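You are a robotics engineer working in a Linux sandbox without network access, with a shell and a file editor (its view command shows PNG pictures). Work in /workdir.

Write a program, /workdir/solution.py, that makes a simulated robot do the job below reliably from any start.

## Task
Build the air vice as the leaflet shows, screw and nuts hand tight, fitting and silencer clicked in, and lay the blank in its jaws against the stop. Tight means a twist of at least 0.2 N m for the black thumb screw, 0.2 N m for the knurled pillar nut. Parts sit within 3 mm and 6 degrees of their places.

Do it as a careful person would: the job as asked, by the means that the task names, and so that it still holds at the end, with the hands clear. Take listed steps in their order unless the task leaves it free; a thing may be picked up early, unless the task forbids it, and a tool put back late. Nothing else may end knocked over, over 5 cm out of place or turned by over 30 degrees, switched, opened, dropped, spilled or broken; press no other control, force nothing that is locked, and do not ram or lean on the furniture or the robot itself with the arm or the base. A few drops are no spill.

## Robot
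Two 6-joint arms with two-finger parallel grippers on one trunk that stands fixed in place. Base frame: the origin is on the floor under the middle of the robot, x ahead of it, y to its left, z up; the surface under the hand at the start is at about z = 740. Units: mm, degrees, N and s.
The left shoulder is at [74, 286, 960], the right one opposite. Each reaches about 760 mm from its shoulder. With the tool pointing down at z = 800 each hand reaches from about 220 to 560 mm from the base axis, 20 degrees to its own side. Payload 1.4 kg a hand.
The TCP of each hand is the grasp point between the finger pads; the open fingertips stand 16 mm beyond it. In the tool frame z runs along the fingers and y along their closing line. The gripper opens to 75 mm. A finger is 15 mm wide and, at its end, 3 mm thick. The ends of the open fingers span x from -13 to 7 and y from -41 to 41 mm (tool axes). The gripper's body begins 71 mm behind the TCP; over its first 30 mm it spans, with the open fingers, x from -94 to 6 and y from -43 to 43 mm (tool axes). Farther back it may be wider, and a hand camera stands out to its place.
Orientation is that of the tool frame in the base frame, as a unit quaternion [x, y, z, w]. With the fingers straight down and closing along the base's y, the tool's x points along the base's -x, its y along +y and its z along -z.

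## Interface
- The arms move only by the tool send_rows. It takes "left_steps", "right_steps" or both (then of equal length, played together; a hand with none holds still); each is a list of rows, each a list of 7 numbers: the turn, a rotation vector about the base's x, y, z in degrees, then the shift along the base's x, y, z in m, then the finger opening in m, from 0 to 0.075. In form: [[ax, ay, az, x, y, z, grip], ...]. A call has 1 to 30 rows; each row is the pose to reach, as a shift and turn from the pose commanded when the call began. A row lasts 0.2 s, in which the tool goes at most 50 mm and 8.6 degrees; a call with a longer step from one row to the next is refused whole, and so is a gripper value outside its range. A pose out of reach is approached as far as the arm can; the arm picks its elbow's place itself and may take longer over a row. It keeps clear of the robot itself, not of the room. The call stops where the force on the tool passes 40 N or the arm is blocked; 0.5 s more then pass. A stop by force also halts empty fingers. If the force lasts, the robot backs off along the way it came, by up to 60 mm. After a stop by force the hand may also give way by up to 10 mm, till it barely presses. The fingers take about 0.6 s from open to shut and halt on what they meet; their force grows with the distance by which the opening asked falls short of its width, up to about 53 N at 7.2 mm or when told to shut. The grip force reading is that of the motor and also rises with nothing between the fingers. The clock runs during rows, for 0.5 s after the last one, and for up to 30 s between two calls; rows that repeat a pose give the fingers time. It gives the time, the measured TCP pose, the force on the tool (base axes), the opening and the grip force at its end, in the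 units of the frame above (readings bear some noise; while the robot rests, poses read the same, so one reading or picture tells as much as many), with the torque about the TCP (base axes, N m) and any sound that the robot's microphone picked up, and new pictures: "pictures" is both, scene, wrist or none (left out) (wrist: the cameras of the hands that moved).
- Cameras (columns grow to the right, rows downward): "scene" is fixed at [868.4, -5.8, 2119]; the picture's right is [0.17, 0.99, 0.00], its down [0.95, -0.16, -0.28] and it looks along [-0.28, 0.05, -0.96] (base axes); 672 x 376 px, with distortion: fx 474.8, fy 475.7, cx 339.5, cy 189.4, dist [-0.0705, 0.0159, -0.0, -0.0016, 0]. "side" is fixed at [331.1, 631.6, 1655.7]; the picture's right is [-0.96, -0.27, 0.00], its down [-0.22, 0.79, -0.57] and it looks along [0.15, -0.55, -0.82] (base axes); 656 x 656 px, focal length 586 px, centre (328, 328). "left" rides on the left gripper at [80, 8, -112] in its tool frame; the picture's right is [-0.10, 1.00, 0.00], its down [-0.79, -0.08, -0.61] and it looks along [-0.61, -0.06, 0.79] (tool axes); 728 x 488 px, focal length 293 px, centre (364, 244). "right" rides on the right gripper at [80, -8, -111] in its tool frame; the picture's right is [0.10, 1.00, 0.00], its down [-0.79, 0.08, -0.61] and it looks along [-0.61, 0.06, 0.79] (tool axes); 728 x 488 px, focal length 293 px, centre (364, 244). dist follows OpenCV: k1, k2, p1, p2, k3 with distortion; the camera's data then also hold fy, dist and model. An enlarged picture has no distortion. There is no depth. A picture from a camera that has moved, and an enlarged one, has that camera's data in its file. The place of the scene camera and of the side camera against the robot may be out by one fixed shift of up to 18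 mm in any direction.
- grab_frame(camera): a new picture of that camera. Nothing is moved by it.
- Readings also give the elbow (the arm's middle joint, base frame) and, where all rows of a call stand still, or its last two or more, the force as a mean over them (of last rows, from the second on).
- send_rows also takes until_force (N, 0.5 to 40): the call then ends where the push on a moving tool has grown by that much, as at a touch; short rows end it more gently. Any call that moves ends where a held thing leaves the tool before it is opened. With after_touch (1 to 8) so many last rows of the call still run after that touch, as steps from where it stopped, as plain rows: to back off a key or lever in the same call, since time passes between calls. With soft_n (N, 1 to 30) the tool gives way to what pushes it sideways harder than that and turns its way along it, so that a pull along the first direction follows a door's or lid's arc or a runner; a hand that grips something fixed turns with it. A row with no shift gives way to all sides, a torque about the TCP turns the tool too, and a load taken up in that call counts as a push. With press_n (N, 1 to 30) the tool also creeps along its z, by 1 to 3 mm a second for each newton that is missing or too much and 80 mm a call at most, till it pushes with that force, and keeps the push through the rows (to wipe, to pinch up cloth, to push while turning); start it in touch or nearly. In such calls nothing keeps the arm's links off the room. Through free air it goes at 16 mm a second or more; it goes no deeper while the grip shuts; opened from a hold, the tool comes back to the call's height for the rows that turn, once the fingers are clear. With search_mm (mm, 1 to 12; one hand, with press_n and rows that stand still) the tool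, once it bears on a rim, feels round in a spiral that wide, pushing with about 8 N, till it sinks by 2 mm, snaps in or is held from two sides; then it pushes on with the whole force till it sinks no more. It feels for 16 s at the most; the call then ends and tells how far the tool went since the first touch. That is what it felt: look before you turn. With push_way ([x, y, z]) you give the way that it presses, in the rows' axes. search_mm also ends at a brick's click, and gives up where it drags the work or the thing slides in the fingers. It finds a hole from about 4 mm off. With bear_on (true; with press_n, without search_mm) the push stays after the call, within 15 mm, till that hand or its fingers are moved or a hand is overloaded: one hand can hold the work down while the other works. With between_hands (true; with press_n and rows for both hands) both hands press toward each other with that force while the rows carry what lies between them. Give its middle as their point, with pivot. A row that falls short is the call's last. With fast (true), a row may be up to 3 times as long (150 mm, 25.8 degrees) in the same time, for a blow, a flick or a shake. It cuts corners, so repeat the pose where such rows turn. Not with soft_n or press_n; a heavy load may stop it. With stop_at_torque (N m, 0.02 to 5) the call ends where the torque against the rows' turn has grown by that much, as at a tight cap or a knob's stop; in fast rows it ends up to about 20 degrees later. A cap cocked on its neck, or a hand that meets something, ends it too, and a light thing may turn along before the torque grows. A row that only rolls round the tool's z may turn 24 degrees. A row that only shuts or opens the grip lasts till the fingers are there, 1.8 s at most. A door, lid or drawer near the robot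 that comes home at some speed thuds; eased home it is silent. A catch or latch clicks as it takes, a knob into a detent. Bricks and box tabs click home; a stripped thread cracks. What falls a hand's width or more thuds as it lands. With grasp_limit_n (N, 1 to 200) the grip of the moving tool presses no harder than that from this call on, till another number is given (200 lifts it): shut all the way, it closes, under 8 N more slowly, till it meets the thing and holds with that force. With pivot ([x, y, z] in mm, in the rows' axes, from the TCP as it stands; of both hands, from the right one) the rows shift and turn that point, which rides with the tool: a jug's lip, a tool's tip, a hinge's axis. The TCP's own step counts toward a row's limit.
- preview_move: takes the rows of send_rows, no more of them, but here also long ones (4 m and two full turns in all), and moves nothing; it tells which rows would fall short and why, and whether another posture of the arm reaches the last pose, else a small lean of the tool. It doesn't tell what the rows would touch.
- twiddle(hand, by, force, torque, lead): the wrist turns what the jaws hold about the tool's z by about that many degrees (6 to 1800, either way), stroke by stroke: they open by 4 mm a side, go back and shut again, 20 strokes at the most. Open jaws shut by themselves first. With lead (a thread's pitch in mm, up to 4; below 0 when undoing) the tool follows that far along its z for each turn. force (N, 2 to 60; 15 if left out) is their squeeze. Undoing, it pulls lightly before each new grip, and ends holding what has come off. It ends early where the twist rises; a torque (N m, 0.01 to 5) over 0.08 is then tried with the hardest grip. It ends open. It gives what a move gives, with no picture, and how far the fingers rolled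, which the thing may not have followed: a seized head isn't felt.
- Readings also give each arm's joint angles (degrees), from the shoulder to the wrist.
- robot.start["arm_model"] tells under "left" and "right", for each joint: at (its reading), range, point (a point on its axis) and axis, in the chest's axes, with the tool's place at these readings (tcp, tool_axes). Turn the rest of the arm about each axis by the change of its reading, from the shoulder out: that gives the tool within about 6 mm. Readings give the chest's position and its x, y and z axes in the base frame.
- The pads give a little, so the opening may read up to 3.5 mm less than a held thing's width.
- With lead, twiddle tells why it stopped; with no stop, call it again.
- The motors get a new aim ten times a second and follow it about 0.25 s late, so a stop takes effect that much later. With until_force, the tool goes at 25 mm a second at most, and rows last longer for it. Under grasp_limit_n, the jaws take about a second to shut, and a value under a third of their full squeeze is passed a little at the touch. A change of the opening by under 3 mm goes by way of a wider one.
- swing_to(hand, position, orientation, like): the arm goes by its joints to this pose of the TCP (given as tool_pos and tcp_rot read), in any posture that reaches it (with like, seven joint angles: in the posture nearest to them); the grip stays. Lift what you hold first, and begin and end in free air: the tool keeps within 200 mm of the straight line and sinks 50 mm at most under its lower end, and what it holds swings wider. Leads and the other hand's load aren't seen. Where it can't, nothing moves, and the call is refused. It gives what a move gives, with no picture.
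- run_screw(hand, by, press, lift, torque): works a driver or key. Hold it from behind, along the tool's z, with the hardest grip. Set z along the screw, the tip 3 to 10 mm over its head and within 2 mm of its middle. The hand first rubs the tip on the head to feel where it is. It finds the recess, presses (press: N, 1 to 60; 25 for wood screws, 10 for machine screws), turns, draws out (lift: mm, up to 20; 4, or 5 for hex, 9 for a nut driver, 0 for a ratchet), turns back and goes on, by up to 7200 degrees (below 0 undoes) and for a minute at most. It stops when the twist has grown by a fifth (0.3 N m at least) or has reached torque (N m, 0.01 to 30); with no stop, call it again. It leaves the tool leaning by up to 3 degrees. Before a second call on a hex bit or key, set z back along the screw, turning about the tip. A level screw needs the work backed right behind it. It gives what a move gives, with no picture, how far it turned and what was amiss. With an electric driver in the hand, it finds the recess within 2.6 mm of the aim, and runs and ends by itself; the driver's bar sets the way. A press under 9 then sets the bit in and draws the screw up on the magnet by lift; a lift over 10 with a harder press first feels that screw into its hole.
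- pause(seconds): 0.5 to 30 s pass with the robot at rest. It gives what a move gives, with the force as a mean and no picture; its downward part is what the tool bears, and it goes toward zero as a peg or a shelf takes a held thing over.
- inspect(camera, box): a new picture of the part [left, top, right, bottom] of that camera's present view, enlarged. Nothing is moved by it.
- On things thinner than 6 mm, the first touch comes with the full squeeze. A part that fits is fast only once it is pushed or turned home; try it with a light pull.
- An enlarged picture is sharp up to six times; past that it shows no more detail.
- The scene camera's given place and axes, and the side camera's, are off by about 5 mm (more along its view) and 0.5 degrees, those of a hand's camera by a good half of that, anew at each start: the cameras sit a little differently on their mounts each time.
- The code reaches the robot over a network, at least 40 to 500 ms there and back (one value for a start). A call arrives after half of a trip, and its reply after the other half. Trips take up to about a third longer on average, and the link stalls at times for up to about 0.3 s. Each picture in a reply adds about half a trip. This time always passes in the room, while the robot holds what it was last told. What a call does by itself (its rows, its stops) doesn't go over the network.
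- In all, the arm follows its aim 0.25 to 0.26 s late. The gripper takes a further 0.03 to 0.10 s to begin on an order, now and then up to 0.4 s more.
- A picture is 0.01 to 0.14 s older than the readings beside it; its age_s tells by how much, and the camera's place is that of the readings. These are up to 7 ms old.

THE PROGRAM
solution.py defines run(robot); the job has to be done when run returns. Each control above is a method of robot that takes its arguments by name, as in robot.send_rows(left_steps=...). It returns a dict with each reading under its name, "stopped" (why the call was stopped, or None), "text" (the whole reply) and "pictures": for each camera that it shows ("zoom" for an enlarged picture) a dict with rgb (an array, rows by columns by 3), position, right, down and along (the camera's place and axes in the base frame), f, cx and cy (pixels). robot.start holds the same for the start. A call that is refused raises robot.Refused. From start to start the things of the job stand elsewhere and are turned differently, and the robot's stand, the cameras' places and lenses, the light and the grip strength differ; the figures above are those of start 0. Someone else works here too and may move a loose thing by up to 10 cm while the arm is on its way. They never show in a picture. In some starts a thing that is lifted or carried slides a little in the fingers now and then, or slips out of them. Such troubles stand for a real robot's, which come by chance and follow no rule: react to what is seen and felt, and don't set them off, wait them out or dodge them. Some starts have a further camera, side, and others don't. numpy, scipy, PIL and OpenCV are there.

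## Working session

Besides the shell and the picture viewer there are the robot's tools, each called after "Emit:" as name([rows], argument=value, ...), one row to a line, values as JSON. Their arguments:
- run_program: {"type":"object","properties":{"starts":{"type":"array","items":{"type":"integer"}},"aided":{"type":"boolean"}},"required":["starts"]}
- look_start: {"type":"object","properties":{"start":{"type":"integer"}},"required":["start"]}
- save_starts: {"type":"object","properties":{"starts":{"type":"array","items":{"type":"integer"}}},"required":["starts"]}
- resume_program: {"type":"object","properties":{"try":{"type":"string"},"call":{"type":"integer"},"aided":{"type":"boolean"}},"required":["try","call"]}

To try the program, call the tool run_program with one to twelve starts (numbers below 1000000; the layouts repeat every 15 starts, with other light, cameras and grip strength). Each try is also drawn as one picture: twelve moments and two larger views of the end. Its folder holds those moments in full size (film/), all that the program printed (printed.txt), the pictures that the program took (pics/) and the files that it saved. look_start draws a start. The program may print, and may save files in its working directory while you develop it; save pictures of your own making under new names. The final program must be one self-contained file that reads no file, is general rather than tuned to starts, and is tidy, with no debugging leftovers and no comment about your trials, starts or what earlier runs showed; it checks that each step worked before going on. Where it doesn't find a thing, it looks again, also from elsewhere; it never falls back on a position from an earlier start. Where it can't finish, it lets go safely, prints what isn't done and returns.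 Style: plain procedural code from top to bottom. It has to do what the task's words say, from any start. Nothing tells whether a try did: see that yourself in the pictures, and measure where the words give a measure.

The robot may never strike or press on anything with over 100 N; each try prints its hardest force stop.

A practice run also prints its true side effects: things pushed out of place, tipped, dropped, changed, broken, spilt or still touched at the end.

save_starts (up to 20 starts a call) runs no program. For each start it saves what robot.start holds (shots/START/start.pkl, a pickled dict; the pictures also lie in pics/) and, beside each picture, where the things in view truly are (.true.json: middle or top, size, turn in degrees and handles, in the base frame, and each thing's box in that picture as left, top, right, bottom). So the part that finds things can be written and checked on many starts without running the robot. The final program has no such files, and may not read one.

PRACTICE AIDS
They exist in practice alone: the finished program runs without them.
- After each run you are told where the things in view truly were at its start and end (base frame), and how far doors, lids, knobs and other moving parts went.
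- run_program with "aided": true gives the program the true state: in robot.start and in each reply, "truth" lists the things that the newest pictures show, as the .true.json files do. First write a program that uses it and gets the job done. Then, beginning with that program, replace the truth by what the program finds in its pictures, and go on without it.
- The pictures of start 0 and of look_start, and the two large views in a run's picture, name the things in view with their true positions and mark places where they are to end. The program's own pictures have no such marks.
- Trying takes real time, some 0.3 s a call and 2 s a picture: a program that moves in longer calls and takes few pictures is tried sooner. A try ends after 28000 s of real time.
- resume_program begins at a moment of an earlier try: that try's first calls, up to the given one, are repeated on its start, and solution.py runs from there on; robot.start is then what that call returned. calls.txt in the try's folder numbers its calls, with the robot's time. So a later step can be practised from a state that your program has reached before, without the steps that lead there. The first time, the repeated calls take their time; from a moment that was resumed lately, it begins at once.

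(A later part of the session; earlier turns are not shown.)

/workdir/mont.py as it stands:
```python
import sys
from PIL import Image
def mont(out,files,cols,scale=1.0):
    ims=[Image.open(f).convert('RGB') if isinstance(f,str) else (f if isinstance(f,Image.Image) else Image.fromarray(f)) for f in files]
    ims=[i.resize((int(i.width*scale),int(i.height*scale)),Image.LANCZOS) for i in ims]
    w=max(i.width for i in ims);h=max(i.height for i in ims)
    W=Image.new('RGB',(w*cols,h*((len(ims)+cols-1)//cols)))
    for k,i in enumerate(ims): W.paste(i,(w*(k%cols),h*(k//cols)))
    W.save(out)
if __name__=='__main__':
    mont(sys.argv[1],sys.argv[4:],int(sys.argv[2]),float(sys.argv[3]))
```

```bash
cd /workdir/dev && cat s6_move.py s7_look.py lib.py tools.py
```

```text
# ---------------------------------------------------------------- keeping clear

CELL, MAP_CORNER, MAP_SIZE = 2.0, np.array([-100.0, -1000.0]), (600, 1000)
WALL = 1300


def cells(points):
    index = np.rint((points[..., :2] - MAP_CORNER) / CELL).astype(np.int32)
    return index[..., 0].clip(0, MAP_SIZE[0] - 1), index[..., 1].clip(0, MAP_SIZE[1] - 1)


def footprint(points):
    return paint(np.zeros(MAP_SIZE, np.uint8), np.transpose(cells(points))[:, ::-1], 1)


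def height_map(world, without=None):
    """The height of what stands at each place: things, the robot's own beam, and whatever is beside the table."""
    heights = np.full(MAP_SIZE, TABLE, np.float32)
    x, y = (MAP_CORNER[i] + CELL * np.arange(MAP_SIZE[i]) for i in (0, 1))
    low, high = world.table.min(0), world.table.max(0)
    heights[np.ix_(x > low[0] + 60, (y < low[1] - 35) | (y > high[1] + 35))] = WALL
    heights[np.ix_(x < 170, np.abs(y) < 410)] = 925
    for thing in world.things:
        model = SHAPES[thing["kind"]]
        for piece, planes in zip(model["pieces"], model["planes"] @ inv(thing["T"])) if thing is not without else ():
            rows, columns = cells(apply(thing["T"], piece))
            window = np.s_[rows.min():rows.max() + 1, columns.min():columns.max() + 1]
            mask = paint(np.zeros(heights[window].shape, np.uint8), np.c_[columns - columns.min(), rows - rows.min()], 1)
            top = apply(thing["T"], piece)[:, 2].max()
            for a, b, c, d in planes[planes[:, 2] > 0.3]:
                top = np.minimum(top, -(a * x[window[0], None] + b * y[window[1]] + d) / c)
            heights[window] = np.maximum(heights[window], top * mask)
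    return heights


def widened(heights, margin):
    size = 2 * int(margin / CELL) + 1
    return cv2.dilate(heights, cv2.getStructuringElement(cv2.MORPH_ELLIPSE if size < 15 else cv2.MORPH_RECT, (size, size)))


def hand_points(narrow, wide):
    """Points of the hand (tool frame) that must stay clear while its opening is between the two."""
    points = []
    for z, x0, thickness in ((16, -6, 2.7), (8, -12, 4), (0, -18, 5.2), (-11, -27, 7), (-22, -37, 12), (-33, -47, 17),
                             (-44, -66, 22), (-54, -97, 29)):
        across = np.linspace(narrow / 2 + 1, wide / 2 + thickness, int((wide - narrow + 2 * thickness) / 20) + 2)
        points += itertools.product(np.linspace(x0, 6.5, int((6 - x0) / 11) + 2), np.r_[across, -across], [z])
    points += itertools.product((-99, -65, -30, 9), (-47, -16, 16, 47), [-62])
    ball = unit(np.array(list(itertools.product((-1, 0, 1), repeat=3)), float))
    return np.vstack([points, (87, 0, -118) + ball * (17, 25, 17), drum(38, -240, -150, -44)[::2]])


def lift_needed(heights, poses, points):
    """How far each pose must be raised for the points to be above the heights."""
    placed = np.float32(points) @ np.float32(poses[..., :3, :3]).swapaxes(-1, -2) + np.float32(poses[..., None, :3, 3])
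    return (heights[cells(placed)] - placed[..., 2]).max(-1)


# ---------------------------------------------------------------- moving

class Trouble(Exception):
    """A step did not work out."""


def take(world, reply):
    """Notes the readings of a reply."""
    for arm in world.arms:
        angles = np.delete(reply[arm.name + "_joint angles"], 2) - (0, 0, 0, 0, 90, 0)
        angles = angles * (-arm.side, 1, 1, 1, -arm.side, -arm.side)
        T, J = tool_pose(arm, angles)
        arm.angles = angles + np.linalg.pinv(J[:3]) @ (reply[arm.name + "_tool_pos"] - T[:3, 3])
        arm.opening = reply[arm.name + "_opening"]
    world.reply = reply
    return reply


def strain(arm, angles, wrench):
    """How far each joint's command must lead for the tool to exert a force (N) and torque (N mm)."""
    return tool_pose(arm, angles)[1].T @ wrench / STIFFNESS


def drive(world, arm, commands, grips=None, **options):
    """Sends joint commands, a row each."""
    grips = np.broadcast_to(arm.grip if grips is None else grips, len(commands))
    for first in range(0, len(commands), 30):
        poses = [tool_pose(arm, angles)[0] for angles in commands[first:first + 30]]
        rows = [np.r_[np.degrees(rotvec(T[:3, :3] @ arm.sent[:3, :3].T)), (T - arm.sent)[:3, 3] / 1000, grip / 1000].tolist()
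                for T, grip in zip(poses, np.clip(grips[first:], 0, OPEN))]
        reply = take(world, world.robot.send_rows(**{arm.name + "_steps": rows}, fast=True, **options))
        arm.sent, arm.grip, arm.parked = poses[-1], rows[-1][6] * 1000, False
        if reply["stopped"]:
            arm.sent = tool_pose(arm, arm.angles)[0]
            break
    return reply


def at_rest(arm, angles):
    """The command that holds the arm at these readings with no joint straining against its friction."""
    return angles + arm.bias + strain(arm, angles, arm.load)


def along(arm, path):
    """The commands that take the arm through these readings, each joint led by its friction."""
    steps = np.diff(np.vstack([arm.angles, path]), axis=0)
    leads = np.clip(steps * len(path) / 0.1, -1, 1) * arm.friction
    return [at_rest(arm, angles) + lead for angles, lead in zip(path, leads)]


def straight(arm, goal, step):
    """Readings on the straight way from where the tool is to goal, about step mm apart."""
    start = hand(arm)
    twist = pose_twist(goal @ inv(start), start[:3, 3])
    count = int(max(np.linalg.norm(twist[:3]), 150 * np.linalg.norm(twist[3:])) / step) + 1
    return readings_for(arm, np.array([twist_pose(twist * (i + 1) / count, start[:3, 3]) @ start for i in range(count)]))[0]


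def follow(world, arm, path, grip=None):
    """Goes through the readings and comes to rest at the last; learns from how far off it ends."""
    way = np.sign(path[-1] - np.vstack([arm.angles, path])[-2]) * (np.ptp(np.vstack([arm.angles, path]), axis=0) > 0.1)
    commands = along(arm, path)
    reply = drive(world, arm, commands + [commands[-1], at_rest(arm, path[-1])], grip)
    miss = np.clip(path[-1] - arm.angles, -2, 2)
    if not reply["stopped"]:
        arm.bias = arm.bias + 0.4 * miss * np.abs(way)
        arm.friction = np.clip(arm.friction + 0.15 * miss * way, 0.5 * FRICTION, 1.7 * FRICTION)
    return reply


def glide(world, arm, goal, step=10.0, grip=None):
    return follow(world, arm, straight(arm, goal, step), grip)


def folded(arm, swing):
    """The joint angles of the arm drawn in, and swung outward by so many degrees."""
    return np.array([swing * arm.side, 2, 104, 74, 0, 0.0])


def sweep(first, last):
    """Joint angles from first to last, easing in and out, and how far along each is."""
    share = 0.5 - 0.5 * np.cos(np.linspace(0, np.pi, int((np.abs(last - first) / (6, 5, 7, 9, 9, 12)).max()) + 3))
    return first + np.outer(share, last - first), share


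def park(world, arm):
    """Takes the arm out of the way, beside its shoulder."""
    if not arm.parked:
        travel(world, arm, hand(arm, folded(arm, 15)))
        drive(world, arm, sweep(folded(arm, 15), folded(arm, 80))[0][::2])
        arm.parked = True


def travel(world, arm, goal, grip=None):
    """Takes the tool up, across over everything, and down to goal."""
    if arm.parked:
        drive(world, arm, sweep(arm.angles, folded(arm, 15))[0][::2])
    arm.local = np.eye(4)
    start = hand(arm)
    points = hand_points(min(arm.opening, grip or OPEN), max(arm.opening, grip or 0))
    if arm.held:
        points = np.vstack([points, apply(arm.held["in_hand"], SHAPES[arm.held["kind"]]["corners"])])
    heights = height_map(world)
    heights = widened(np.where(heights < WALL, heights, np.float32(TABLE)), 24) + 25
    ends = np.array([start, goal])
    for _ in range(5):
        first, last = readings_for(arm, ends)[0]
        share = 0.5 - 0.5 * np.cos(np.linspace(0, np.pi, int((np.abs(last - first) / (5, 5, 7, 9, 9, 12)).max()) + 3))
        across = first + np.outer(share, last - first)
        lifts = lift_needed(heights, np.array([hand(arm, angles) for angles in across]), points).clip(0, 120)
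        if lifts.max() < 2:
            break
        ends[:, 2, 3] += [(lifts * np.minimum(2 - 2 * share, 1)).max(), (lifts * np.minimum(2 * share, 1)).max()]
    rise, fall = ends[:, 2, 3] - (start[2, 3], goal[2, 3])
    up = [shifted(start, UP * z) for z in (4, 10, 20, 35, *range(55, 500, 25)) if z < rise - 5]
    down = [shifted(goal, UP * z) for z in (0, 4, 12, 25, *range(45, 500, 25)) if z < fall][::-1]
    path = [readings_for(arm, T)[0] for T in up] + list(across) + [readings_for(arm, T)[0] for T in down]
    if follow(world, arm, np.array(path), grip)["stopped"]:
        raise Trouble("the arm was stopped on its way")


# ---------------------------------------------------------------- looking

def hand_shapes(arm):
    T = hand(arm)
    return [dict(kind="finger", T=T @ pose(p=(0, arm.opening / 2, 0)), grown=1.0),
            dict(kind="thumb", T=T @ pose(p=(0, -arm.opening / 2, 0)), grown=1.0), dict(kind="palm", T=T)]


def solids(world, *without):
    """Everything that can hide something else."""
    found = list(world.things)
    for arm in world.arms:
        found += hand_shapes(arm) if not arm.parked else []
        if arm.held:
            arm.held["T"] = hand(arm) @ arm.held["in_hand"]
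            found.append(arm.held)
    return [solid for solid in found if not any(solid is other for other in without)]


def pixels_in(picture, view, points):
    """Where points show in a camera's whole picture, distortion and all."""
    offsets = project(view, points)[0] - view["c"]
    k1, k2 = picture["dist"][:2] if picture.get("dist") is not None else (0, 0)
    r2 = np.minimum(np.square(offsets / view["f"]).sum(1, keepdims=True), 1.5)
    return view["c"] + offsets * (1 + k1 * r2 + k2 * r2 ** 2)


def enlarged(world, camera, size, centre, zoom):
    half = size / zoom / 2
    centre = np.clip(centre, half, size - half)
    box = np.rint(np.r_[centre - half, centre + half]).astype(int).tolist()
    return world.robot.inspect(camera=camera, box=box)["pictures"]["zoom"]


def camera_view(world, camera, T, points=None, most=6.0):
    """A new view from a camera at pose T, enlarged to the points if there are any."""
    if points is None:
        picture = world.robot.grab_frame(camera=camera)["pictures"][camera]
    else:
        picture = world.robot.start["pictures"][camera]
        whole = dict(make_view(picture), T=T)
        at = pixels_in(picture, whole, points).clip(0, whole["size"])
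        zoom = np.clip((whole["size"] / (np.ptp(at, axis=0) + 1)).min(), 1.2, most)
        picture = enlarged(world, camera, whole["size"], (at.min(0) + at.max(0)) / 2, zoom)
    return dict(make_view(picture), T=T)


def hand_view(world, arm, points=None):
    return camera_view(world, arm.name, hand(arm) @ arm.camera, points, 3.5)


def around(thing, margin):
    """The corners of a box around a thing."""
    corners = apply(thing["T"], SHAPES[thing["kind"]]["corners"])
    return np.array(list(itertools.product(*zip(corners.min(0) - margin, corners.max(0) + margin))))


def mount_camera(world, arm):
    """Finds how the hand camera sits on the hand, from how it sees the open fingers."""
    view = make_view(world.robot.start["pictures"][arm.name], inv(tool_pose(arm, arm.angles)[0]))
    fingers = [dict(kind=kind, T=pose(p=(0, side * OPEN / 2, 0))) for kind, side in (("finger", 1), ("thumb", -1))]
    result = search(fingers, [view], [], spread(3, 0.3), view["T"][:3, 3], 12, 0)
    arm.camera = inv(result["X"]) @ view["T"] if result["support"] > 0.5 else view["T"]


def vice(world):
    return [world.base] + [thing for thing in world.things if thing.get("home")]


def take_bearings(world, arm, views):
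    """Corrects the arm's error, and the views, by where they show the vice. Tells whether they do."""
    arm.local, before = np.eye(4), hand(arm)
    T, J = hand(arm), tool_pose(arm, arm.angles)[1]
    H = np.c_[np.eye(6, 3), J, J @ sag(arm.angles)]
    noise = spread(0.7, 0.15) + 0.15 ** 2 * np.outer(J[:, 0], J[:, 0])
    prior = H @ arm.doubt @ H.T + 4 * noise
    for view in views:
        view["T"] = T @ arm.camera
    tries = 48 if np.trace(prior[3:, 3:]) > np.radians(1.5) ** 2 else 4
    result = search(vice(world), views, solids(world, *vice(world)), prior, T[:3, 3], tries)
    seen = result["support"] > 0.5 and result["count"] > 60
    if seen:
        twist = pose_twist(inv(result["X"]), T[:3, 3])
        gain = arm.doubt @ H.T @ np.linalg.inv(H @ arm.doubt @ H.T + noise + np.linalg.pinv(result["known"]))
        arm.error = arm.error + gain @ twist
        arm.doubt = 1.03 * (arm.doubt - gain @ H @ arm.doubt)
    arm.local = (inv(result["X"]) @ T if seen else before) @ inv(hand(arm))
    for view in views:
        view["T"] = hand(arm) @ arm.camera
    trace("bearings", arm.name, result["support"], result["count"], pose_twist(inv(result["X"]), T[:3, 3]) * DEG, arm.error)
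    return seen


def use(world, arm):
    for other in world.arms:
        if other is not arm:
            park(world, other)


def calibrate(world, arm):
    """Measures the arm's error by looking at the base from the postures that tell most about it."""
    use(world, arm)
    centre = middle(world.base)
    bearing = np.degrees(np.arctan2(*(centre - arm.shoulder)[1::-1]))
    poses = []
    for turn, tilt, distance, aside in itertools.product(range(-90, 91, 30), (-30, -10, 10, 35), (260, 340, 420), (-0.4, 0, 0.4)):
        R = rz(bearing + turn) @ ry(-tilt) @ DOWN
        for point in ((aside, 0, 1), (0, aside, 1)):
            poses.append(pose(R, centre - R @ apply(arm.camera, distance * unit(np.array(point)))))
    poses = np.array(poses)
    angles, room = readings_for(arm, poses)
    good = (room > 8) & (lift_needed(widened(height_map(world), 40), poses, hand_points(OPEN, OPEN)) < -40)
    choices = [(T, np.c_[np.eye(6, 3), tool_pose(arm, a)[1], np.zeros(6)]) for T, a in zip(poses[good], angles[good])]
    seen = 0
    for _ in range(10):
        gains = [np.linalg.det(H @ arm.doubt @ H.T + spread(1, 0.2)) for _, H in choices]
        near = [np.linalg.norm(T[:3, 3] - centre) for T, _ in choices]
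        travel(world, arm, choices.pop(np.argmax(gains / np.power(near, 2)) if seen else np.argmin(near))[0])
        seen += take_bearings(world, arm, [hand_view(world, arm, around(world.base, 10 if seen > 2 else 50))])
        if seen == 5:
            return
    raise Trouble("the %s hand's camera does not find the base" % arm.name)


def overview(world, camera, area, zoom):
    """A view from above on area (x0, x1, y0, y1), joined from enlarged pictures of a fixed camera."""
    picture = world.robot.grab_frame(camera=camera)["pictures"][camera]
    whole = make_view(picture)
    whole["T"] = world.cameras.setdefault(camera, whole["T"])
    spots = np.array(list(itertools.product(np.arange(*area[:2], 15), np.arange(*area[2:], 15), [TABLE + 10])))
    at = pixels_in(picture, whole, spots)
    at, tile, views = at[(at > 0).all(1) & (at < whole["size"]).all(1)], whole["size"] / zoom * 0.94, [whole]
    for v in np.arange(at[:, 1].min(initial=9999), at[:, 1].max(initial=0), tile[1]):
        row = at[np.abs(at[:, 1] - v - tile[1] / 2) <= tile[1] / 2 + 1, 0]
        for u in np.arange(row.min(), row.max() + 0.1, tile[0]):
            views.append(dict(make_view(enlarged(world, camera, whole["size"], (u, v) + tile / 2, zoom)), T=whole["T"]))
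    top = overhead(views, area)
    table_top(top)
    return top


def find_parts(world, top):
    """Adds the loose parts that the view from above shows and that aren't known yet."""
    find(top, [], world.things, {kind: n for kind, n in KINDS.items() if kind not in ROUND}, False, 0.95)
    find(top, [], world.things, {kind: n for kind, n in KINDS.items() if kind in ROUND}, False, 1.1)
    find(top, [], world.things, dict(KINDS, spacer=0), True, 0.7)


def survey(world):
    """Finds the table and the things on it with the scene camera."""
    whole = make_view(world.robot.grab_frame(camera="scene")["pictures"]["scene"])
    world.table = table_top(overhead([whole], (100, 1100, -950, 950), 1.0))
    low, high = world.table.min(0), world.table.max(0)
    world.area = (low[0] - 25, low[0] + 540, max(low[1], -760), min(high[1], 760))
    top = overview(world, "scene", world.area, 4)
    find(top, [], world.things, dict(base=1), False, 0.6)
    if not world.things:
        raise Trouble("the base is not to be seen")
    world.base = base = world.things[0]
    base["T"] = fit([base], [top], [], spread(20, (0.01, 0.01, 1)), middle(base), 4)["X"] @ base["T"]
    top["T"], world.cameras["scene"] = (shifted(T, UP * (TABLE - base["T"][2, 3])) for T in (top["T"], world.cameras["scene"]))
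    base.update(T=pose(rz(heading(base["T"])), (*base["T"][:2, 3], TABLE)), doubt=0)
    find(top, [], world.things, dict(leaflet=1, rack=1), False, 0.5)
    find_parts(world, top)
    trace_view("survey", top, world.things)


def wake(robot):
    """Clears the arms from the table, finds the things on it and calibrates the arms."""
    world = SimpleNamespace(robot=robot, arms=[make_arm("left", 1), make_arm("right", -1)], things=[], cameras={})
    take(world, robot.start)
    for arm in world.arms:
        mount_camera(world, arm)
    for arm in world.arms:
        arm.sent, arm.parked = pose(rz(80 * arm.side) @ DOWN, (90, 520 * arm.side, 980)), True
        take(world, robot.swing_to(hand=arm.name, position=arm.sent[:3, 3].tolist(),
                                   orientation=Rotation.from_matrix(arm.sent[:3, :3]).as_quat().tolist()))
    survey(world)
    left, right = world.arms
    calibrate(world, right)
    left.error[:3], left.doubt[:3, :3] = right.error[:3], right.doubt[:3, :3] + np.eye(3) * 9
    calibrate(world, left)
    return world
import os
os.environ["OMP_NUM_THREADS"]="1"; os.environ["OPENBLAS_NUM_THREADS"]="1"
import glob as _g
for _f in sorted(_g.glob('/workdir/dev/s[0-9]_*.py'))+['/workdir/dev/tools.py']: exec(compile(open(_f).read(),_f,'exec'))
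import pickle,sys,glob,json
sys.path.insert(0,'/workdir')
from mont import mont
np.set_printoptions(precision=2,suppress=True,linewidth=200)
def overlay(view,things,blockers=(),im=None,col=(0,255,0),s=1):
    if im is None: im=cv2.resize(view['image'],None,fx=s,fy=s,interpolation=cv2.INTER_CUBIC)
    P,_,_=visible_edges(view,things,blockers,4/s,5000)
    for u,v in (project(view,P)[0]+.5)*s-.5: cv2.circle(im,(int(round(u*8)),int(round(v*8))),6,col,-1,cv2.LINE_AA,3)
    return im
def truth(i):
    d={}
    for f in glob.glob(f'/workdir/shots/{i}/pics/*.true.json'):
        for t in json.load(open(f))['things']: d[(t['name'],tuple(t['centre']))]=t
    return [tthing(t) for t in d.values()]
KIND={'short dowel pin':'dowel','fixed jaw':'fixed','sliding jaw':'slider','keeper strip':'keeper','stepped soft jaw':'soft','air cylinder':'cylinder','rod guard':'guard','orange tipped stop pin':'pin','trial blank':'blank','black thumb screw':'screw','knurled pillar nut':'nut'}
def tthing(t):
    k=KIND[t['name']]; R=rz(t['yaw'])
    return dict(kind=k,T=pose(R,np.array(t['centre'])-R@SHAPES[k]['middle']),tilt=t['tilt'])
def fit_dims(kind,obs,fixed=(),rounds=5,sig=1.5):
    # obs: list of dict(views,T,blockers,prior)
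    f,d=PM[kind]; names=[n for n in d if n not in fixed]; d0=dict(d)
    for n in names: d[n]+=np.random.uniform(-.01,.01)
    for rd in range(rounds):
        SHAPES[kind]=f(**d); S0=SHAPES[kind]
        pert=[f(**{**d,n:d[n]+1e-5}) for n in names]
        n=len(names); A=np.zeros((n+6*len(obs),)*2); b=np.zeros(len(A)); rms=[]
        A[:n,:n]=np.eye(n)/sig**2; b[:n]=[(d0[k]-d[k])/sig**2 for k in names]
        for oi,o in enumerate(obs):
            sl=np.r_[np.arange(n),n+6*oi+np.arange(6)]; th=dict(kind=kind,T=o['T'])
            A[np.ix_(sl[n:],sl[n:])]+=np.linalg.inv(o.get('prior',spread(5,3)))*(30 if 'mean' in o else 1)
            if 'mean' in o: b[sl[n:]]-=30*np.linalg.inv(o['prior'])@pose_twist(o['T']@inv(o['mean']),o['mean'][:3,3])
            for v in o['views']:
                eye=v['T'][:3,3]; SHAPES[kind]=S0; P,D,_=outline(th,eye); dP=[]
                for S in pert: SHAPES[kind]=S; dP.append((outline(th,eye)[0]-P)/1e-5)
                SHAPES[kind]=S0
                at,z=project(v,P); k=(z>20)&(at>5).all(1)&(at<v['size']-6).all(1)&~hidden(P,eye,[th]+o.get('blockers',[]))
                if k.sum()<5: continue
                P,D,z=P[k],D[k],z[k]; dP=np.array(dP)[:,k]; at,N=edge_normals(v,P,D)
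                w=max(1.0,np.median(v['f']/z)*[1,.6,.35,.2,.1,.1,.1,.1][rd]); off,st=edges_across(v,at,N,min(2*w+1,9.9))
                W=st*np.exp(-.5*(off/w)**2); tot=W.sum(1); e=(W**2*off).sum(1)/((W**2).sum(1)+1e-12)
                push=(np.c_[N*v['f'],-((at-v['c'])*N).sum(1)]/z[:,None])@v['T'][:3,:3].T
                J=np.c_[(dP*push).sum(2).T,push,np.cross(P-o['T'][:3,3],push)]; tr=tot**2/(tot**2+.08)
                A[np.ix_(sl,sl)]+=J.T@(J*tr[:,None]); b[sl]+=J.T@(tr*e); rms.append((np.sqrt((tr*e*e).sum()/tr.sum()),tr.mean()))
        x=np.linalg.solve(A,b)
        for i,k in enumerate(names): d[k]+=x[i]
        for oi,o in enumerate(obs): o['T']=twist_pose(x[n+6*oi:n+6*oi+6],o['T'][:3,3])@o['T']
    SHAPES[kind]=f(**d); sd=np.sqrt(np.diag(np.linalg.inv(A)))
    print(kind,' '.join('%s=%.2f%s'%(k,d[k],'(%.1f)'%s if s>.1 else '') for k,s in zip(names,sd)),'| rms,found',np.mean(rms,0))
def save_dims(): json.dump({k:v[1] for k,v in PM.items()},open('/workdir/dev/dims.json','w'))
def tool(r,h): return pose(Rotation.from_quat(r[h+'_tcp_rot']).as_matrix(),r[h+'_tool_pos'])
def rectify(v,T,ax,lim,at,s=5,g=10):
    # plane of frame T spanned by axes ax=(i,j); lim=(a0,a1,b0,b1); third coordinate = at
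    a=np.arange(lim[0],lim[1],1/s); b=np.arange(lim[2],lim[3],1/s); P=np.full((len(b),len(a),3),float(at))
    P[...,ax[0]]=a[None]; P[...,ax[1]]=b[:,None]
    im=cv2.remap(v['image'],project(v,apply(T,P))[0].astype(np.float32),None,cv2.INTER_CUBIC); o=im.copy()
    for x in np.arange(np.ceil(lim[0]/g)*g,lim[1],g): u=int((x-lim[0])*s); cv2.line(o,(u,0),(u,len(b)),(255,255,0)); cv2.putText(im,'%g'%x,(u+1,10),0,.35,(255,255,255)); cv2.putText(o,'%g'%x,(u+1,10),0,.35,(255,255,255))
    for y in np.arange(np.ceil(lim[2]/g)*g,lim[3],g): u=int((y-lim[2])*s); cv2.line(o,(0,u),(len(a),u),(255,255,0)); cv2.putText(im,'%g'%y,(1,u-1),0,.35,(255,255,255)); cv2.putText(o,'%g'%y,(1,u-1),0,.35,(255,255,255))
    return cv2.addWeighted(im,.75,o,.25,0)
# ---- development tracing (not in the final program)
import time,os,copy
DEG=np.array([1,1,1,57.3,57.3,57.3]); _L={'n':0,'t':0,'pic':0,'t0':time.time()}
def trace(*a):
    with open('log.txt','a') as f: print('[%d %.0fs %.0fr]'%(_L['n'],_L['t'],time.time()-_L['t0']),*[('%.2f'%x if isinstance(x,(float,np.floating)) else x) for x in a],file=f)
def trace_view(name,view,things,blockers=()):
    os.makedirs('o',exist_ok=True); _L['pic']+=1
    cv2.imwrite('o/%04d_%d_%s.jpg'%(_L['n'],_L['pic'],name),(overlay(view,things,blockers) if things else view['image'])[...,::-1])
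class Spy:
    def __init__(s,robot): s.r=robot; s.start=robot.start; s.Refused=robot.Refused; s.truth=None
    def __getattr__(s,k):
        def f(**kw):
            r=getattr(s.r,k)(**kw); _L['n']+=1; _L['t']=r.get('time_s',_L['t'])
            if r.get('truth'): s.truth=r['truth']
            if r.get('stopped'): trace('STOPPED',r['stopped'])
            for l in r.get('text','').split('\n'):
                if 'sound' in l or 'heard' in l or 'short' in l or 'note' in l.lower(): trace('TEXT',l[:300])
            return r
        return f
def checkpoint(world,name):
    r=world.robot; world.robot=None; pickle.dump((world,dict(_L),r.start),open(f'ck_{name}.pkl','wb')); world.robot=r; trace('CHECKPOINT',name,'call',_L['n'])
def restore(robot,path):
    world,L,start=pickle.load(open(path,'rb')); _L.update(n=L['n'],t=L['t']); world.robot=robot; robot.start=start; return world
```

```bash
cd /workdir/dev && cat s5_find.py; cat ../solution.py; cat L
```

```text
# ---------------------------------------------------------------- finding things

def overhead(views, area, scale=1.6):
    """Joins views from one place into one that looks straight down on area (x0, x1, y0, y1).

    The first view is the widest, and the others take over its brightness.
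    """
    eye = views[0]["T"][:3, 3]
    size = np.array([area[3] - area[2], area[1] - area[0]]) * scale // 2 * 2
    top = dict(T=pose(rz(90) @ DOWN, eye), f=scale * (eye[2] - TABLE), size=size.astype(int), cache={},
               c=np.array([area[3] - eye[1], area[1] - eye[0]]) * scale)
    total, weights = 0, 0
    for i, view in enumerate(views):
        to, of = (np.array([[v["f"], 0, v["c"][0]], [0, v["f"], v["c"][1]], [0, 0, 1]]) @ v["T"][:3, :3].T
                  for v in (top, view))
        ramp = np.minimum(*np.meshgrid(*(np.minimum(np.arange(n), np.arange(n)[::-1]) for n in view["size"])))
        layers = np.dstack([view["image"], np.minimum(ramp, 25)]).astype(np.uint8)
        layers = cv2.warpPerspective(layers, to @ np.linalg.inv(of), top["size"])
        image, weight = layers[..., :3].astype(np.float32), layers[..., 3:].astype(np.float32)
        if i == 0:
            wide, total, weights = image, image * 0.5, np.full_like(weight, 0.5)
        both = (weight[::8, ::8, 0] > 0) & (wide[::8, ::8, 1] > 0)
        if i and both.any():
            total += image * np.median((wide[::8, ::8][both] + 1) / (image[::8, ::8][both] + 1), axis=0) * weight
            weights += weight
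    top["image"] = np.clip(total / weights, 0, 255).astype(np.uint8)
    return top


# Colours are logarithms of red / green, green / blue and green, less the table's: (mean, tolerance).
STEEL, BLACK = ((-0.23, -0.29, 0.5), (0.08, 0.1, 0.6)), ((-0.23, -0.31, -0.5), (0.08, 0.1, 0.45))
TINTS = dict(base=((-0.33, -0.42, 0), (0.12, 0.12, 0.5)), rack=((-0.03, 0.01, 0.22), (0.08, 0.12, 0.14)),
             fixed=BLACK, screw=BLACK, slider=((0.8, -0.1, -0.5), (0.35, 0.25, 0.9)),
             keeper=((-0.1, 0.4, 0.5), (0.16, 0.45, 0.7)), guard=((-0.05, 0.85, 0.4), (0.13, 0.3, 0.6)),
             pin=((0.4, 0.3, 0), (0.15, 0.3, 0.6)), fitting=((-0.8, -0.85, -0.2), (0.35, 0.35, 1.1)),
             silencer=((0.1, 0.55, -0.1), (0.12, 0.25, 0.7)), table=((0, 0, 0), (0.08, 0.12, 0.8)))
KINDS = dict(cylinder=1, slider=1, fixed=1, blank=1, guard=1, keeper=2, soft=2, screw=1, nut=4, spacer=1, pin=1,
             fitting=1, silencer=1, dowel=2)
LOOK_ALIKE = dict(base=[0, 180], rack=[0, 180], keeper=[0, 180], fixed=[0, 180], blank=[0, 90])


def tint_map(top, kind):
    """How well (0 to 1) each pixel of the halved view has the colour of that kind of thing."""
    if "colours" not in top["cache"]:
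        colours = cv2.transform(np.log(halved(top, 1) + 3), np.array([[1.0, -1, 0], [0, 1, -1], [0, 1, 0]]))
        sample = colours[::4, ::4].reshape(-1, 3)
        wood = sample[(np.abs(sample[:, :2] - (0.28, 0.33)) < (0.14, 0.15)).all(1)]
        colours -= np.float32(np.median(wood, axis=0) if len(wood) else (0.27, 0.31, 4.8))
        sample = colours[::8, ::8]
        wood = np.float32((np.abs(sample) < (0.1, 0.15, 0.8)).all(2))
        light = cv2.GaussianBlur(sample[..., 2] * wood, (0, 0), 14) / (cv2.GaussianBlur(wood, (0, 0), 14) + 1e-3)
        colours[..., 2] -= cv2.resize(light, colours.shape[1::-1])
        top["cache"]["colours"] = colours
    mean, tolerance = np.float32(TINTS.get(kind, STEEL))
    odd = cv2.transform(np.square((top["cache"]["colours"] - mean) / tolerance), np.ones((1, 3)))
    return np.exp(-0.5 * odd * np.sqrt(odd))


def paint(mask, pixels, value):
    cv2.fillConvexPoly(mask, cv2.convexHull(np.rint(pixels).clip(-9999, 9999).astype(np.int32)), value)
    return mask


def table_top(top):
    """Marks in the view where things on the table may show, and gives the table's corners."""
    wood = cv2.morphologyEx(np.uint8(tint_map(top, "table") > 0.3), cv2.MORPH_OPEN, np.ones((9, 9)))
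    rim = max(cv2.findContours(wood, cv2.RETR_EXTERNAL, cv2.CHAIN_APPROX_SIMPLE)[0], key=cv2.contourArea)
    top["table"] = cv2.dilate(paint(0 * wood, rim, 1), np.ones((31, 31)))
    return np.array([on_level(top, 2.0 * pixel, TABLE) for pixel in cv2.convexHull(rim)[:, 0]])


def unexplained(top, things):
    """1 where the halved view shows none of the known things, or only the rack's board."""
    mask = cv2.erode(np.uint8(halved(top, 1)[..., 1] > 0), np.ones((7, 7)))
    for thing in things:
        for piece in SHAPES[thing["kind"]]["pieces"][thing["kind"] == "rack":]:
            paint(mask, project(top, apply(thing["T"], piece))[0] / 2, 0)
    return mask


def rests(kind):
    """The poses in which a thing can lie on a level surface, the upright one first."""
    model = SHAPES[kind]
    volumes = [ConvexHull(piece).volume for piece in model["pieces"]]
    planes = ConvexHull(model["corners"] - np.average(model["centres"], 0, volumes)).equations
    ups = [UP]
    for plane in planes:
        up = -plane[:3] if kind not in ROUND else np.array([np.hypot(*plane[:2]), 0, -plane[2]])
        if plane[3] > planes[planes[:, :3] @ plane[:3] > 0.7, 3].max() - 0.01 and max(ups @ up) < 0.99:
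            ups.append(up)
    return [resting(kind, turn_onto(up + (1e-6, 0, 0), UP)) for up in ups]


def resting(kind, R):
    """The pose with that turn which puts a thing on z = 0, its middle over the origin."""
    model = SHAPES[kind]
    return pose(R, -np.r_[(R @ model["middle"])[:2], (model["corners"] @ R[2]).min()])


def stencil(kind, rest):
    """What shows of a thing from straight above: edge points, their directions, points just inside and outside."""
    thing, eye = dict(kind=kind, T=rest), UP * 900
    points, directions, gaps = outline(thing, eye)
    shown = ~hidden(points, eye, [thing]) & (np.abs(directions[:, 2]) < 0.95)
    length = np.cumsum(gaps * shown)
    chosen = np.searchsorted(length, (np.arange(70) + 0.5) / 70 * length[-1])
    points, directions = points[chosen], directions[chosen]
    across = unit(np.cross(directions, UP)) * np.clip(SHAPES[kind]["radius"] / 20, 2.5, 5)
    beside = np.vstack([points + across, points - across])
    inside = hidden(eye + (beside - eye) * 1.2, eye, [thing])
    return points, directions, beside[inside][::2], beside[~inside][::2]


def sightings(top, tint, kind, rest, most):
    """The best places for a thing in that rest: score, pose about a point of it, that point's height and pixel."""
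    points, directions, inside, outside = stencil(kind, rest)
    anchor, extent = points.mean(0), np.ptp(points[:, :2], axis=0)
    offsets, depth = np.vstack([points, inside, outside]) - anchor, top["T"][2, 3] - TABLE - anchor[2]
    maps = np.concatenate([edge_maps(top, 1), np.uint8(tint * 255)[None]]).ravel()
    likely = cv2.blur(tint, (int(0.5 * extent.min()) + 4,) * 2) * top["table"]
    stride = 1 if extent.max() < 40 else 2
    pixels = np.argwhere(likely[::stride, ::stride] > (0.22 if extent.max() > 100 else 0.1))[:, ::-1] * stride
    parallax = np.rint(offsets[:, 2, None, None] / depth * (pixels - top["c"] / 2)).astype(np.int32)
    spots = (pixels + parallax) @ [1, tint.shape[1]]
    best, turns = np.zeros(len(pixels)), np.zeros(len(pixels))
    span = 45 if kind == "leaflet" else 0.1 if kind in ROUND and abs(rest[2, 2]) > 0.99 else 180
    for turn in np.arange(-span, span, np.clip(300 / extent.max(), 1.4, 15)):
        axes = rz(-turn) @ top["T"][:3, :2]
        along, channels = directions @ axes, np.full(len(offsets), 8)
        channels[:len(along)] = np.rint(np.arctan2(along[:, 0], -along[:, 1]) * 8 / np.pi) % 8
        at = np.rint(offsets @ axes * top["f"] / 2 / depth).astype(int) @ [1, tint.shape[1]] + channels * tint.size
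        under = np.split(maps.take(at[:, None] + spots, mode="clip"), [len(points), len(points) + len(inside)])
        edges, within, beyond = (rows.sum(0, dtype=np.uint16) / (255 * max(len(rows), 1)) for rows in under)
        score = (edges + 0.05) * (within - 0.5 * beyond)
        turns[score > best] = turn
        best = np.maximum(best, score)
    found = []
    while len(found) < most and best.max(initial=0) > 0.03:
        i = best.argmax()
        found.append((best[i], pose(rz(turns[i])) @ shifted(rest, -anchor), anchor[2], 2.0 * pixels[i]))
        best[np.linalg.norm(pixels - pixels[i], axis=1) < max(10, 0.25 * extent.min())] = 0
    return found


def levels(things, kind, T):
    """The heights at which a thing with its foot about there may stand."""
    found = {0}
    for thing in things:
        x, y, _ = apply(inv(thing["T"]), T[:3, 3])
        if thing["kind"] == "rack" and abs(x) < 140 and abs(y) < 57:
            found = {RACK_TOP} | (found if abs(x) > 130 or abs(y) > 47 or lean(T) > 5 else set())
            if kind in ROUND and min(np.hypot(x - hole[0], y - hole[1]) for hole in RACK_HOLES) < 3:
                found.add(dict(pin=4, dowel=4, screw=4, silencer=8, fitting=8).get(kind, RACK_TOP))
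        if thing["kind"] == "base" and abs(x) < 135 and abs(y) < 65:
            found = {DECK, RAIL} | (found if lean(T) > 5 else set())
    return found


def candidates(top, others, things, kind, poses, most):
    """Things of a kind that the view from above shows besides the known ones."""
    tint = tint_map(top, kind)
    if kind not in ("rack", "slider", "fitting", "silencer"):
        tint = np.maximum(tint, (tint_map(top, "table") < 0.1) * np.where(halved(top, 1)[..., 1] > 215, 0.7, 0.4))
    tint = np.float32(tint * unexplained(top, things))
    seen = sorted((s for rest in poses for s in sightings(top, tint, kind, rest, most)), key=lambda s: -s[0])
    found = []
    for score, T, height, pixel in seen[:most + len(poses) - 1]:
        for level, turn in itertools.product((0, 4, 8, RACK_TOP, DECK, RAIL), LOOK_ALIKE.get(kind, [0])):
            thing = dict(kind=kind, T=shifted(T, on_level(top, pixel, TABLE + level + height)), doubt=1.5)
            thing["T"] = about(rz(turn), middle(thing)) @ thing["T"]
            if level in levels(things, kind, thing["T"]):
                loose = 0.3 if lean(T) < 1 else 6
                prior = spread((3, 3, 15 if kind == "base" else loose), (loose, loose, 5))
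                result = fit([thing], [top] + others, things, prior, middle(thing), 3)
                clear = (result["support"] + score) * min(1, result["count"] / 12) - 0.1 * (lean(T) > 1)
                found.append(dict(thing, T=result["X"] @ thing["T"], clear=clear))
    return found


def inside(points, thing, grown=0.0):
    """Which points lie within the thing."""
    planes = SHAPES[thing["kind"]]["planes"]
    return (planes[..., :3] @ apply(inv(thing["T"]), points).T + planes[..., 3:] < grown).all(1).any(0)


def overlap(eye, one, other):
    """Whether two things that were seen from eye can only be two readings of the same thing."""
    def covered(a, b):
        points = apply(a["T"], SHAPES[a["kind"]]["corners"]) * 0.6 + 0.4 * middle(a)
        return hidden(eye + 1.2 * (points - eye), eye, [b]).mean() + 2 * inside(points, b).mean()
    return max(covered(one, other), covered(other, one)) > 0.45


def find(top, others, things, wanted, lying, least):
    """Adds to things the clearest sightings of the wanted kinds, up to their numbers."""
    found = []
    for kind, number in wanted.items():
        poses = [T for i, T in enumerate(rests(kind)) if i == 0 or lying or kind == "nut" and lean(T) > 170]
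        poses += [resting(kind, ry(angle)) for angle in (25, 45, 65, 135) if lying and kind in ROUND]
        if len(of_kind(things, kind)) < number:
            found += candidates(top, others, things, kind, poses, number + 2)
    before = len(things)
    for thing in sorted(found, key=lambda thing: -thing["clear"]):
        if (thing["clear"] > least and len(of_kind(things, thing["kind"])) < wanted[thing["kind"]]
                and not any(overlap(top["T"][:3, 3], thing, other) for other in things[before:])):
            things.append(thing)


def of_kind(things, kind):
    return [thing for thing in things if thing["kind"] == kind]
import sys
sys.path.insert(0,'/workdir/dev')
from lib import *
def run(robot):
    world=restore(Spy(robot),'/workdir/runs/013_start12/ck_wake.pkl'); arm=world.arms[0]; rng=np.random.default_rng(0)
    for r,yaw,tilt in ((380,0,0),(450,60,10),(540,0,30),(590,-20,35),(620,10,40),(635,0,40),(505,80,0),(300,-60,-20)):
        G=pose(rz(yaw)@ry(-tilt)@DOWN,(60+r,300,850))
        a=joint_angles(arm,G)[0]; G=hand(arm,a); travel(world,arm,G); arm.bias=np.array([0,-.2,-.2,0,0,0]); J=tool_pose(arm,a)[1]
        for size,n in ((1,2),(2,3)):
            d=np.array([.4,0,-1.5,0,0,1.])*size; d[[1,3,4]]=np.linalg.solve(J[:3][:,[1,3,4]],-J[:3]@d)
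            lead=np.sign(d)*FRICTION*1.1; c=np.zeros(6); out=[]
            for i in range(5):
                drive(world,arm,[at_rest(arm,a+c-d)-lead]*2+[at_rest(arm,a+c-d*(1-(k+1)/n))+lead for k in range(n)]+[at_rest(arm,a+c)+lead,at_rest(arm,a+c)])
                e=arm.angles-a; out.append((J[:3]@e).round(1)); c-=e*(1 if i==0 else .6)
            trace(round(a[2]),size,d.round(1) if size==1 else c.round(1),*out)
#!/bin/bash
# last run's log
cd /workdir/runs; d=$(ls -d [0-9]*_start${1:-*} | tail -1); echo $d; sed 's/  */ /g; s/\[ /[/g' $d/log.txt | cut -c1-${W:-200}
```

View /workdir/v/leaf.png

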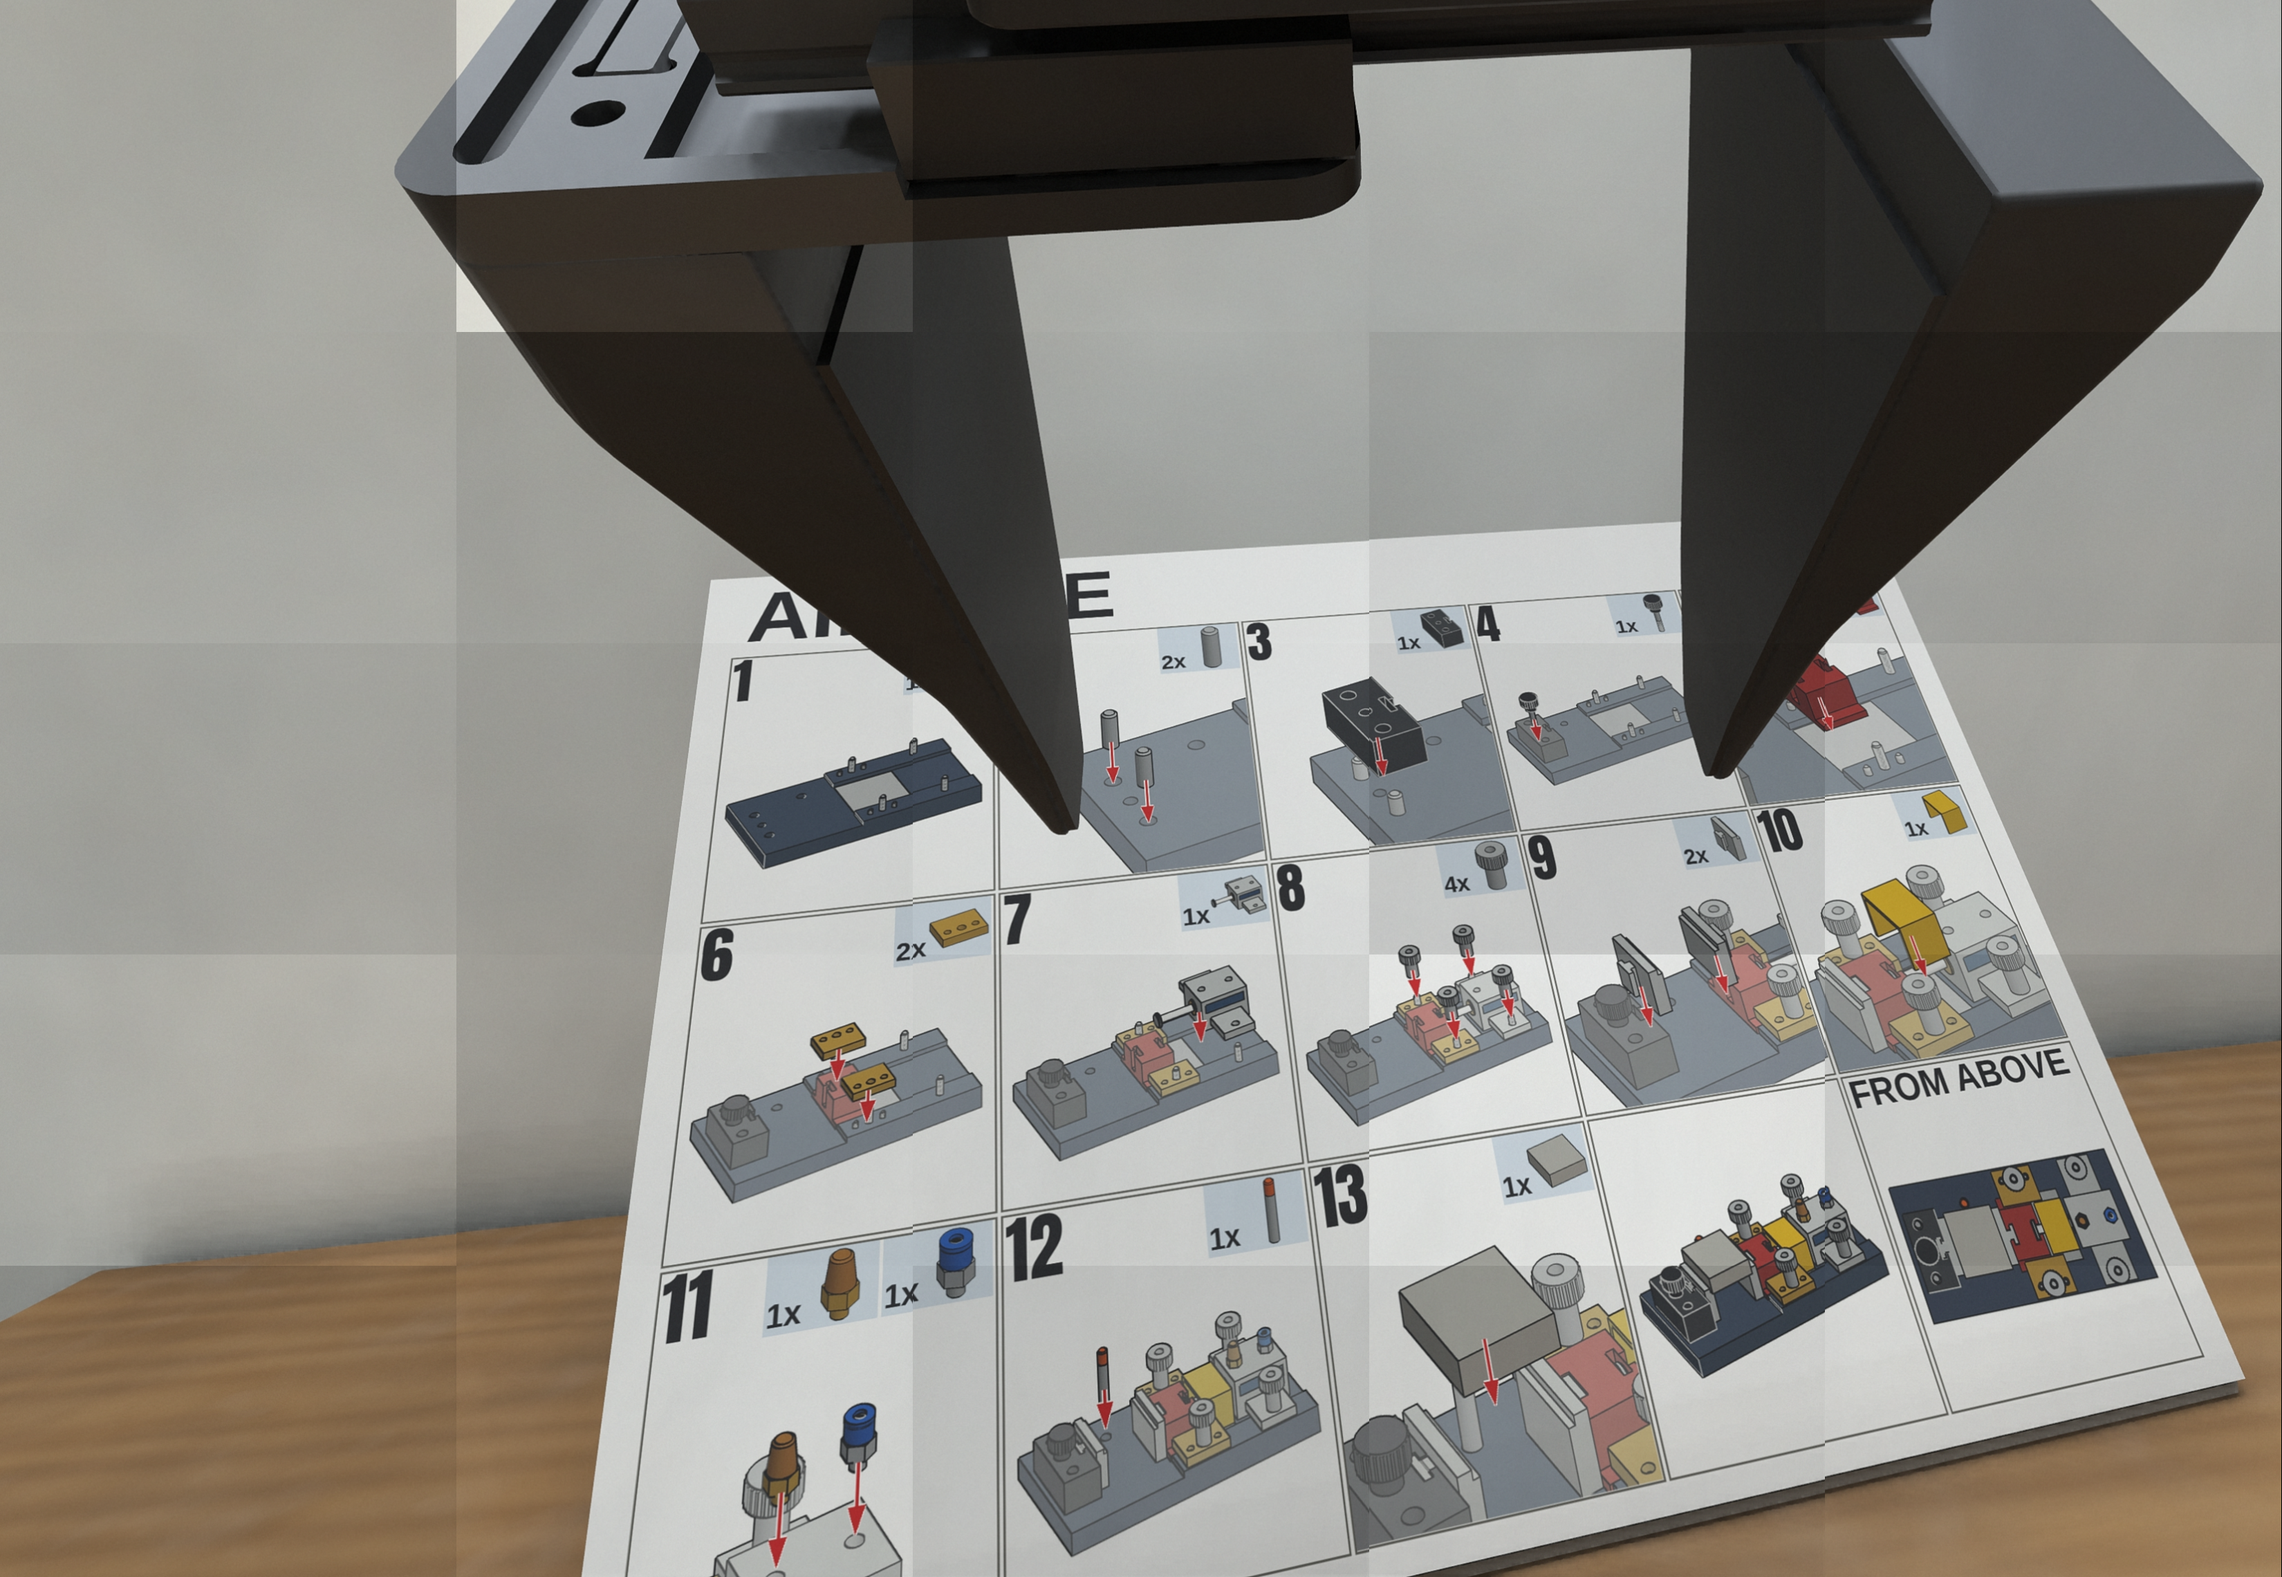

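```bash
cd /workdir && ls runs | tr '\n' ' '; ls runs/013_start12 runs/013_start12/o; ls v; df -h /workdir | tail -1
```

```text
002_start1 003_start1 004_start1 005_start1 006_start1 007_start0 007_start1 007_start10 007_start11 007_start2 007_start3 007_start4 007_start5 007_start6 007_start7 007_start8 007_start9 008_start2 009_start9 010_start9 011_start2 011_start9 012_start9 013_start12 013_start13 013_start2 013_start9 014_start12 015_start12 016_start12 017_start12 018_start12 runs/013_start12:
calls.txt
ck_wake.pkl
film
film.png
log.txt
o
pics
printed.txt
solution.py

runs/013_start12/o:
0013_1_survey.jpg
a.png
b.png
leaf.png
m.png
s0.png
s1.png
s10.png
s11.png
s2.png
s3.png
s4.png
s5.png
s6.png
s7.png
s8.png
s9.png
scenes.png
sides.png
/dev/vda        252G  3.9G   78G   5% /
```

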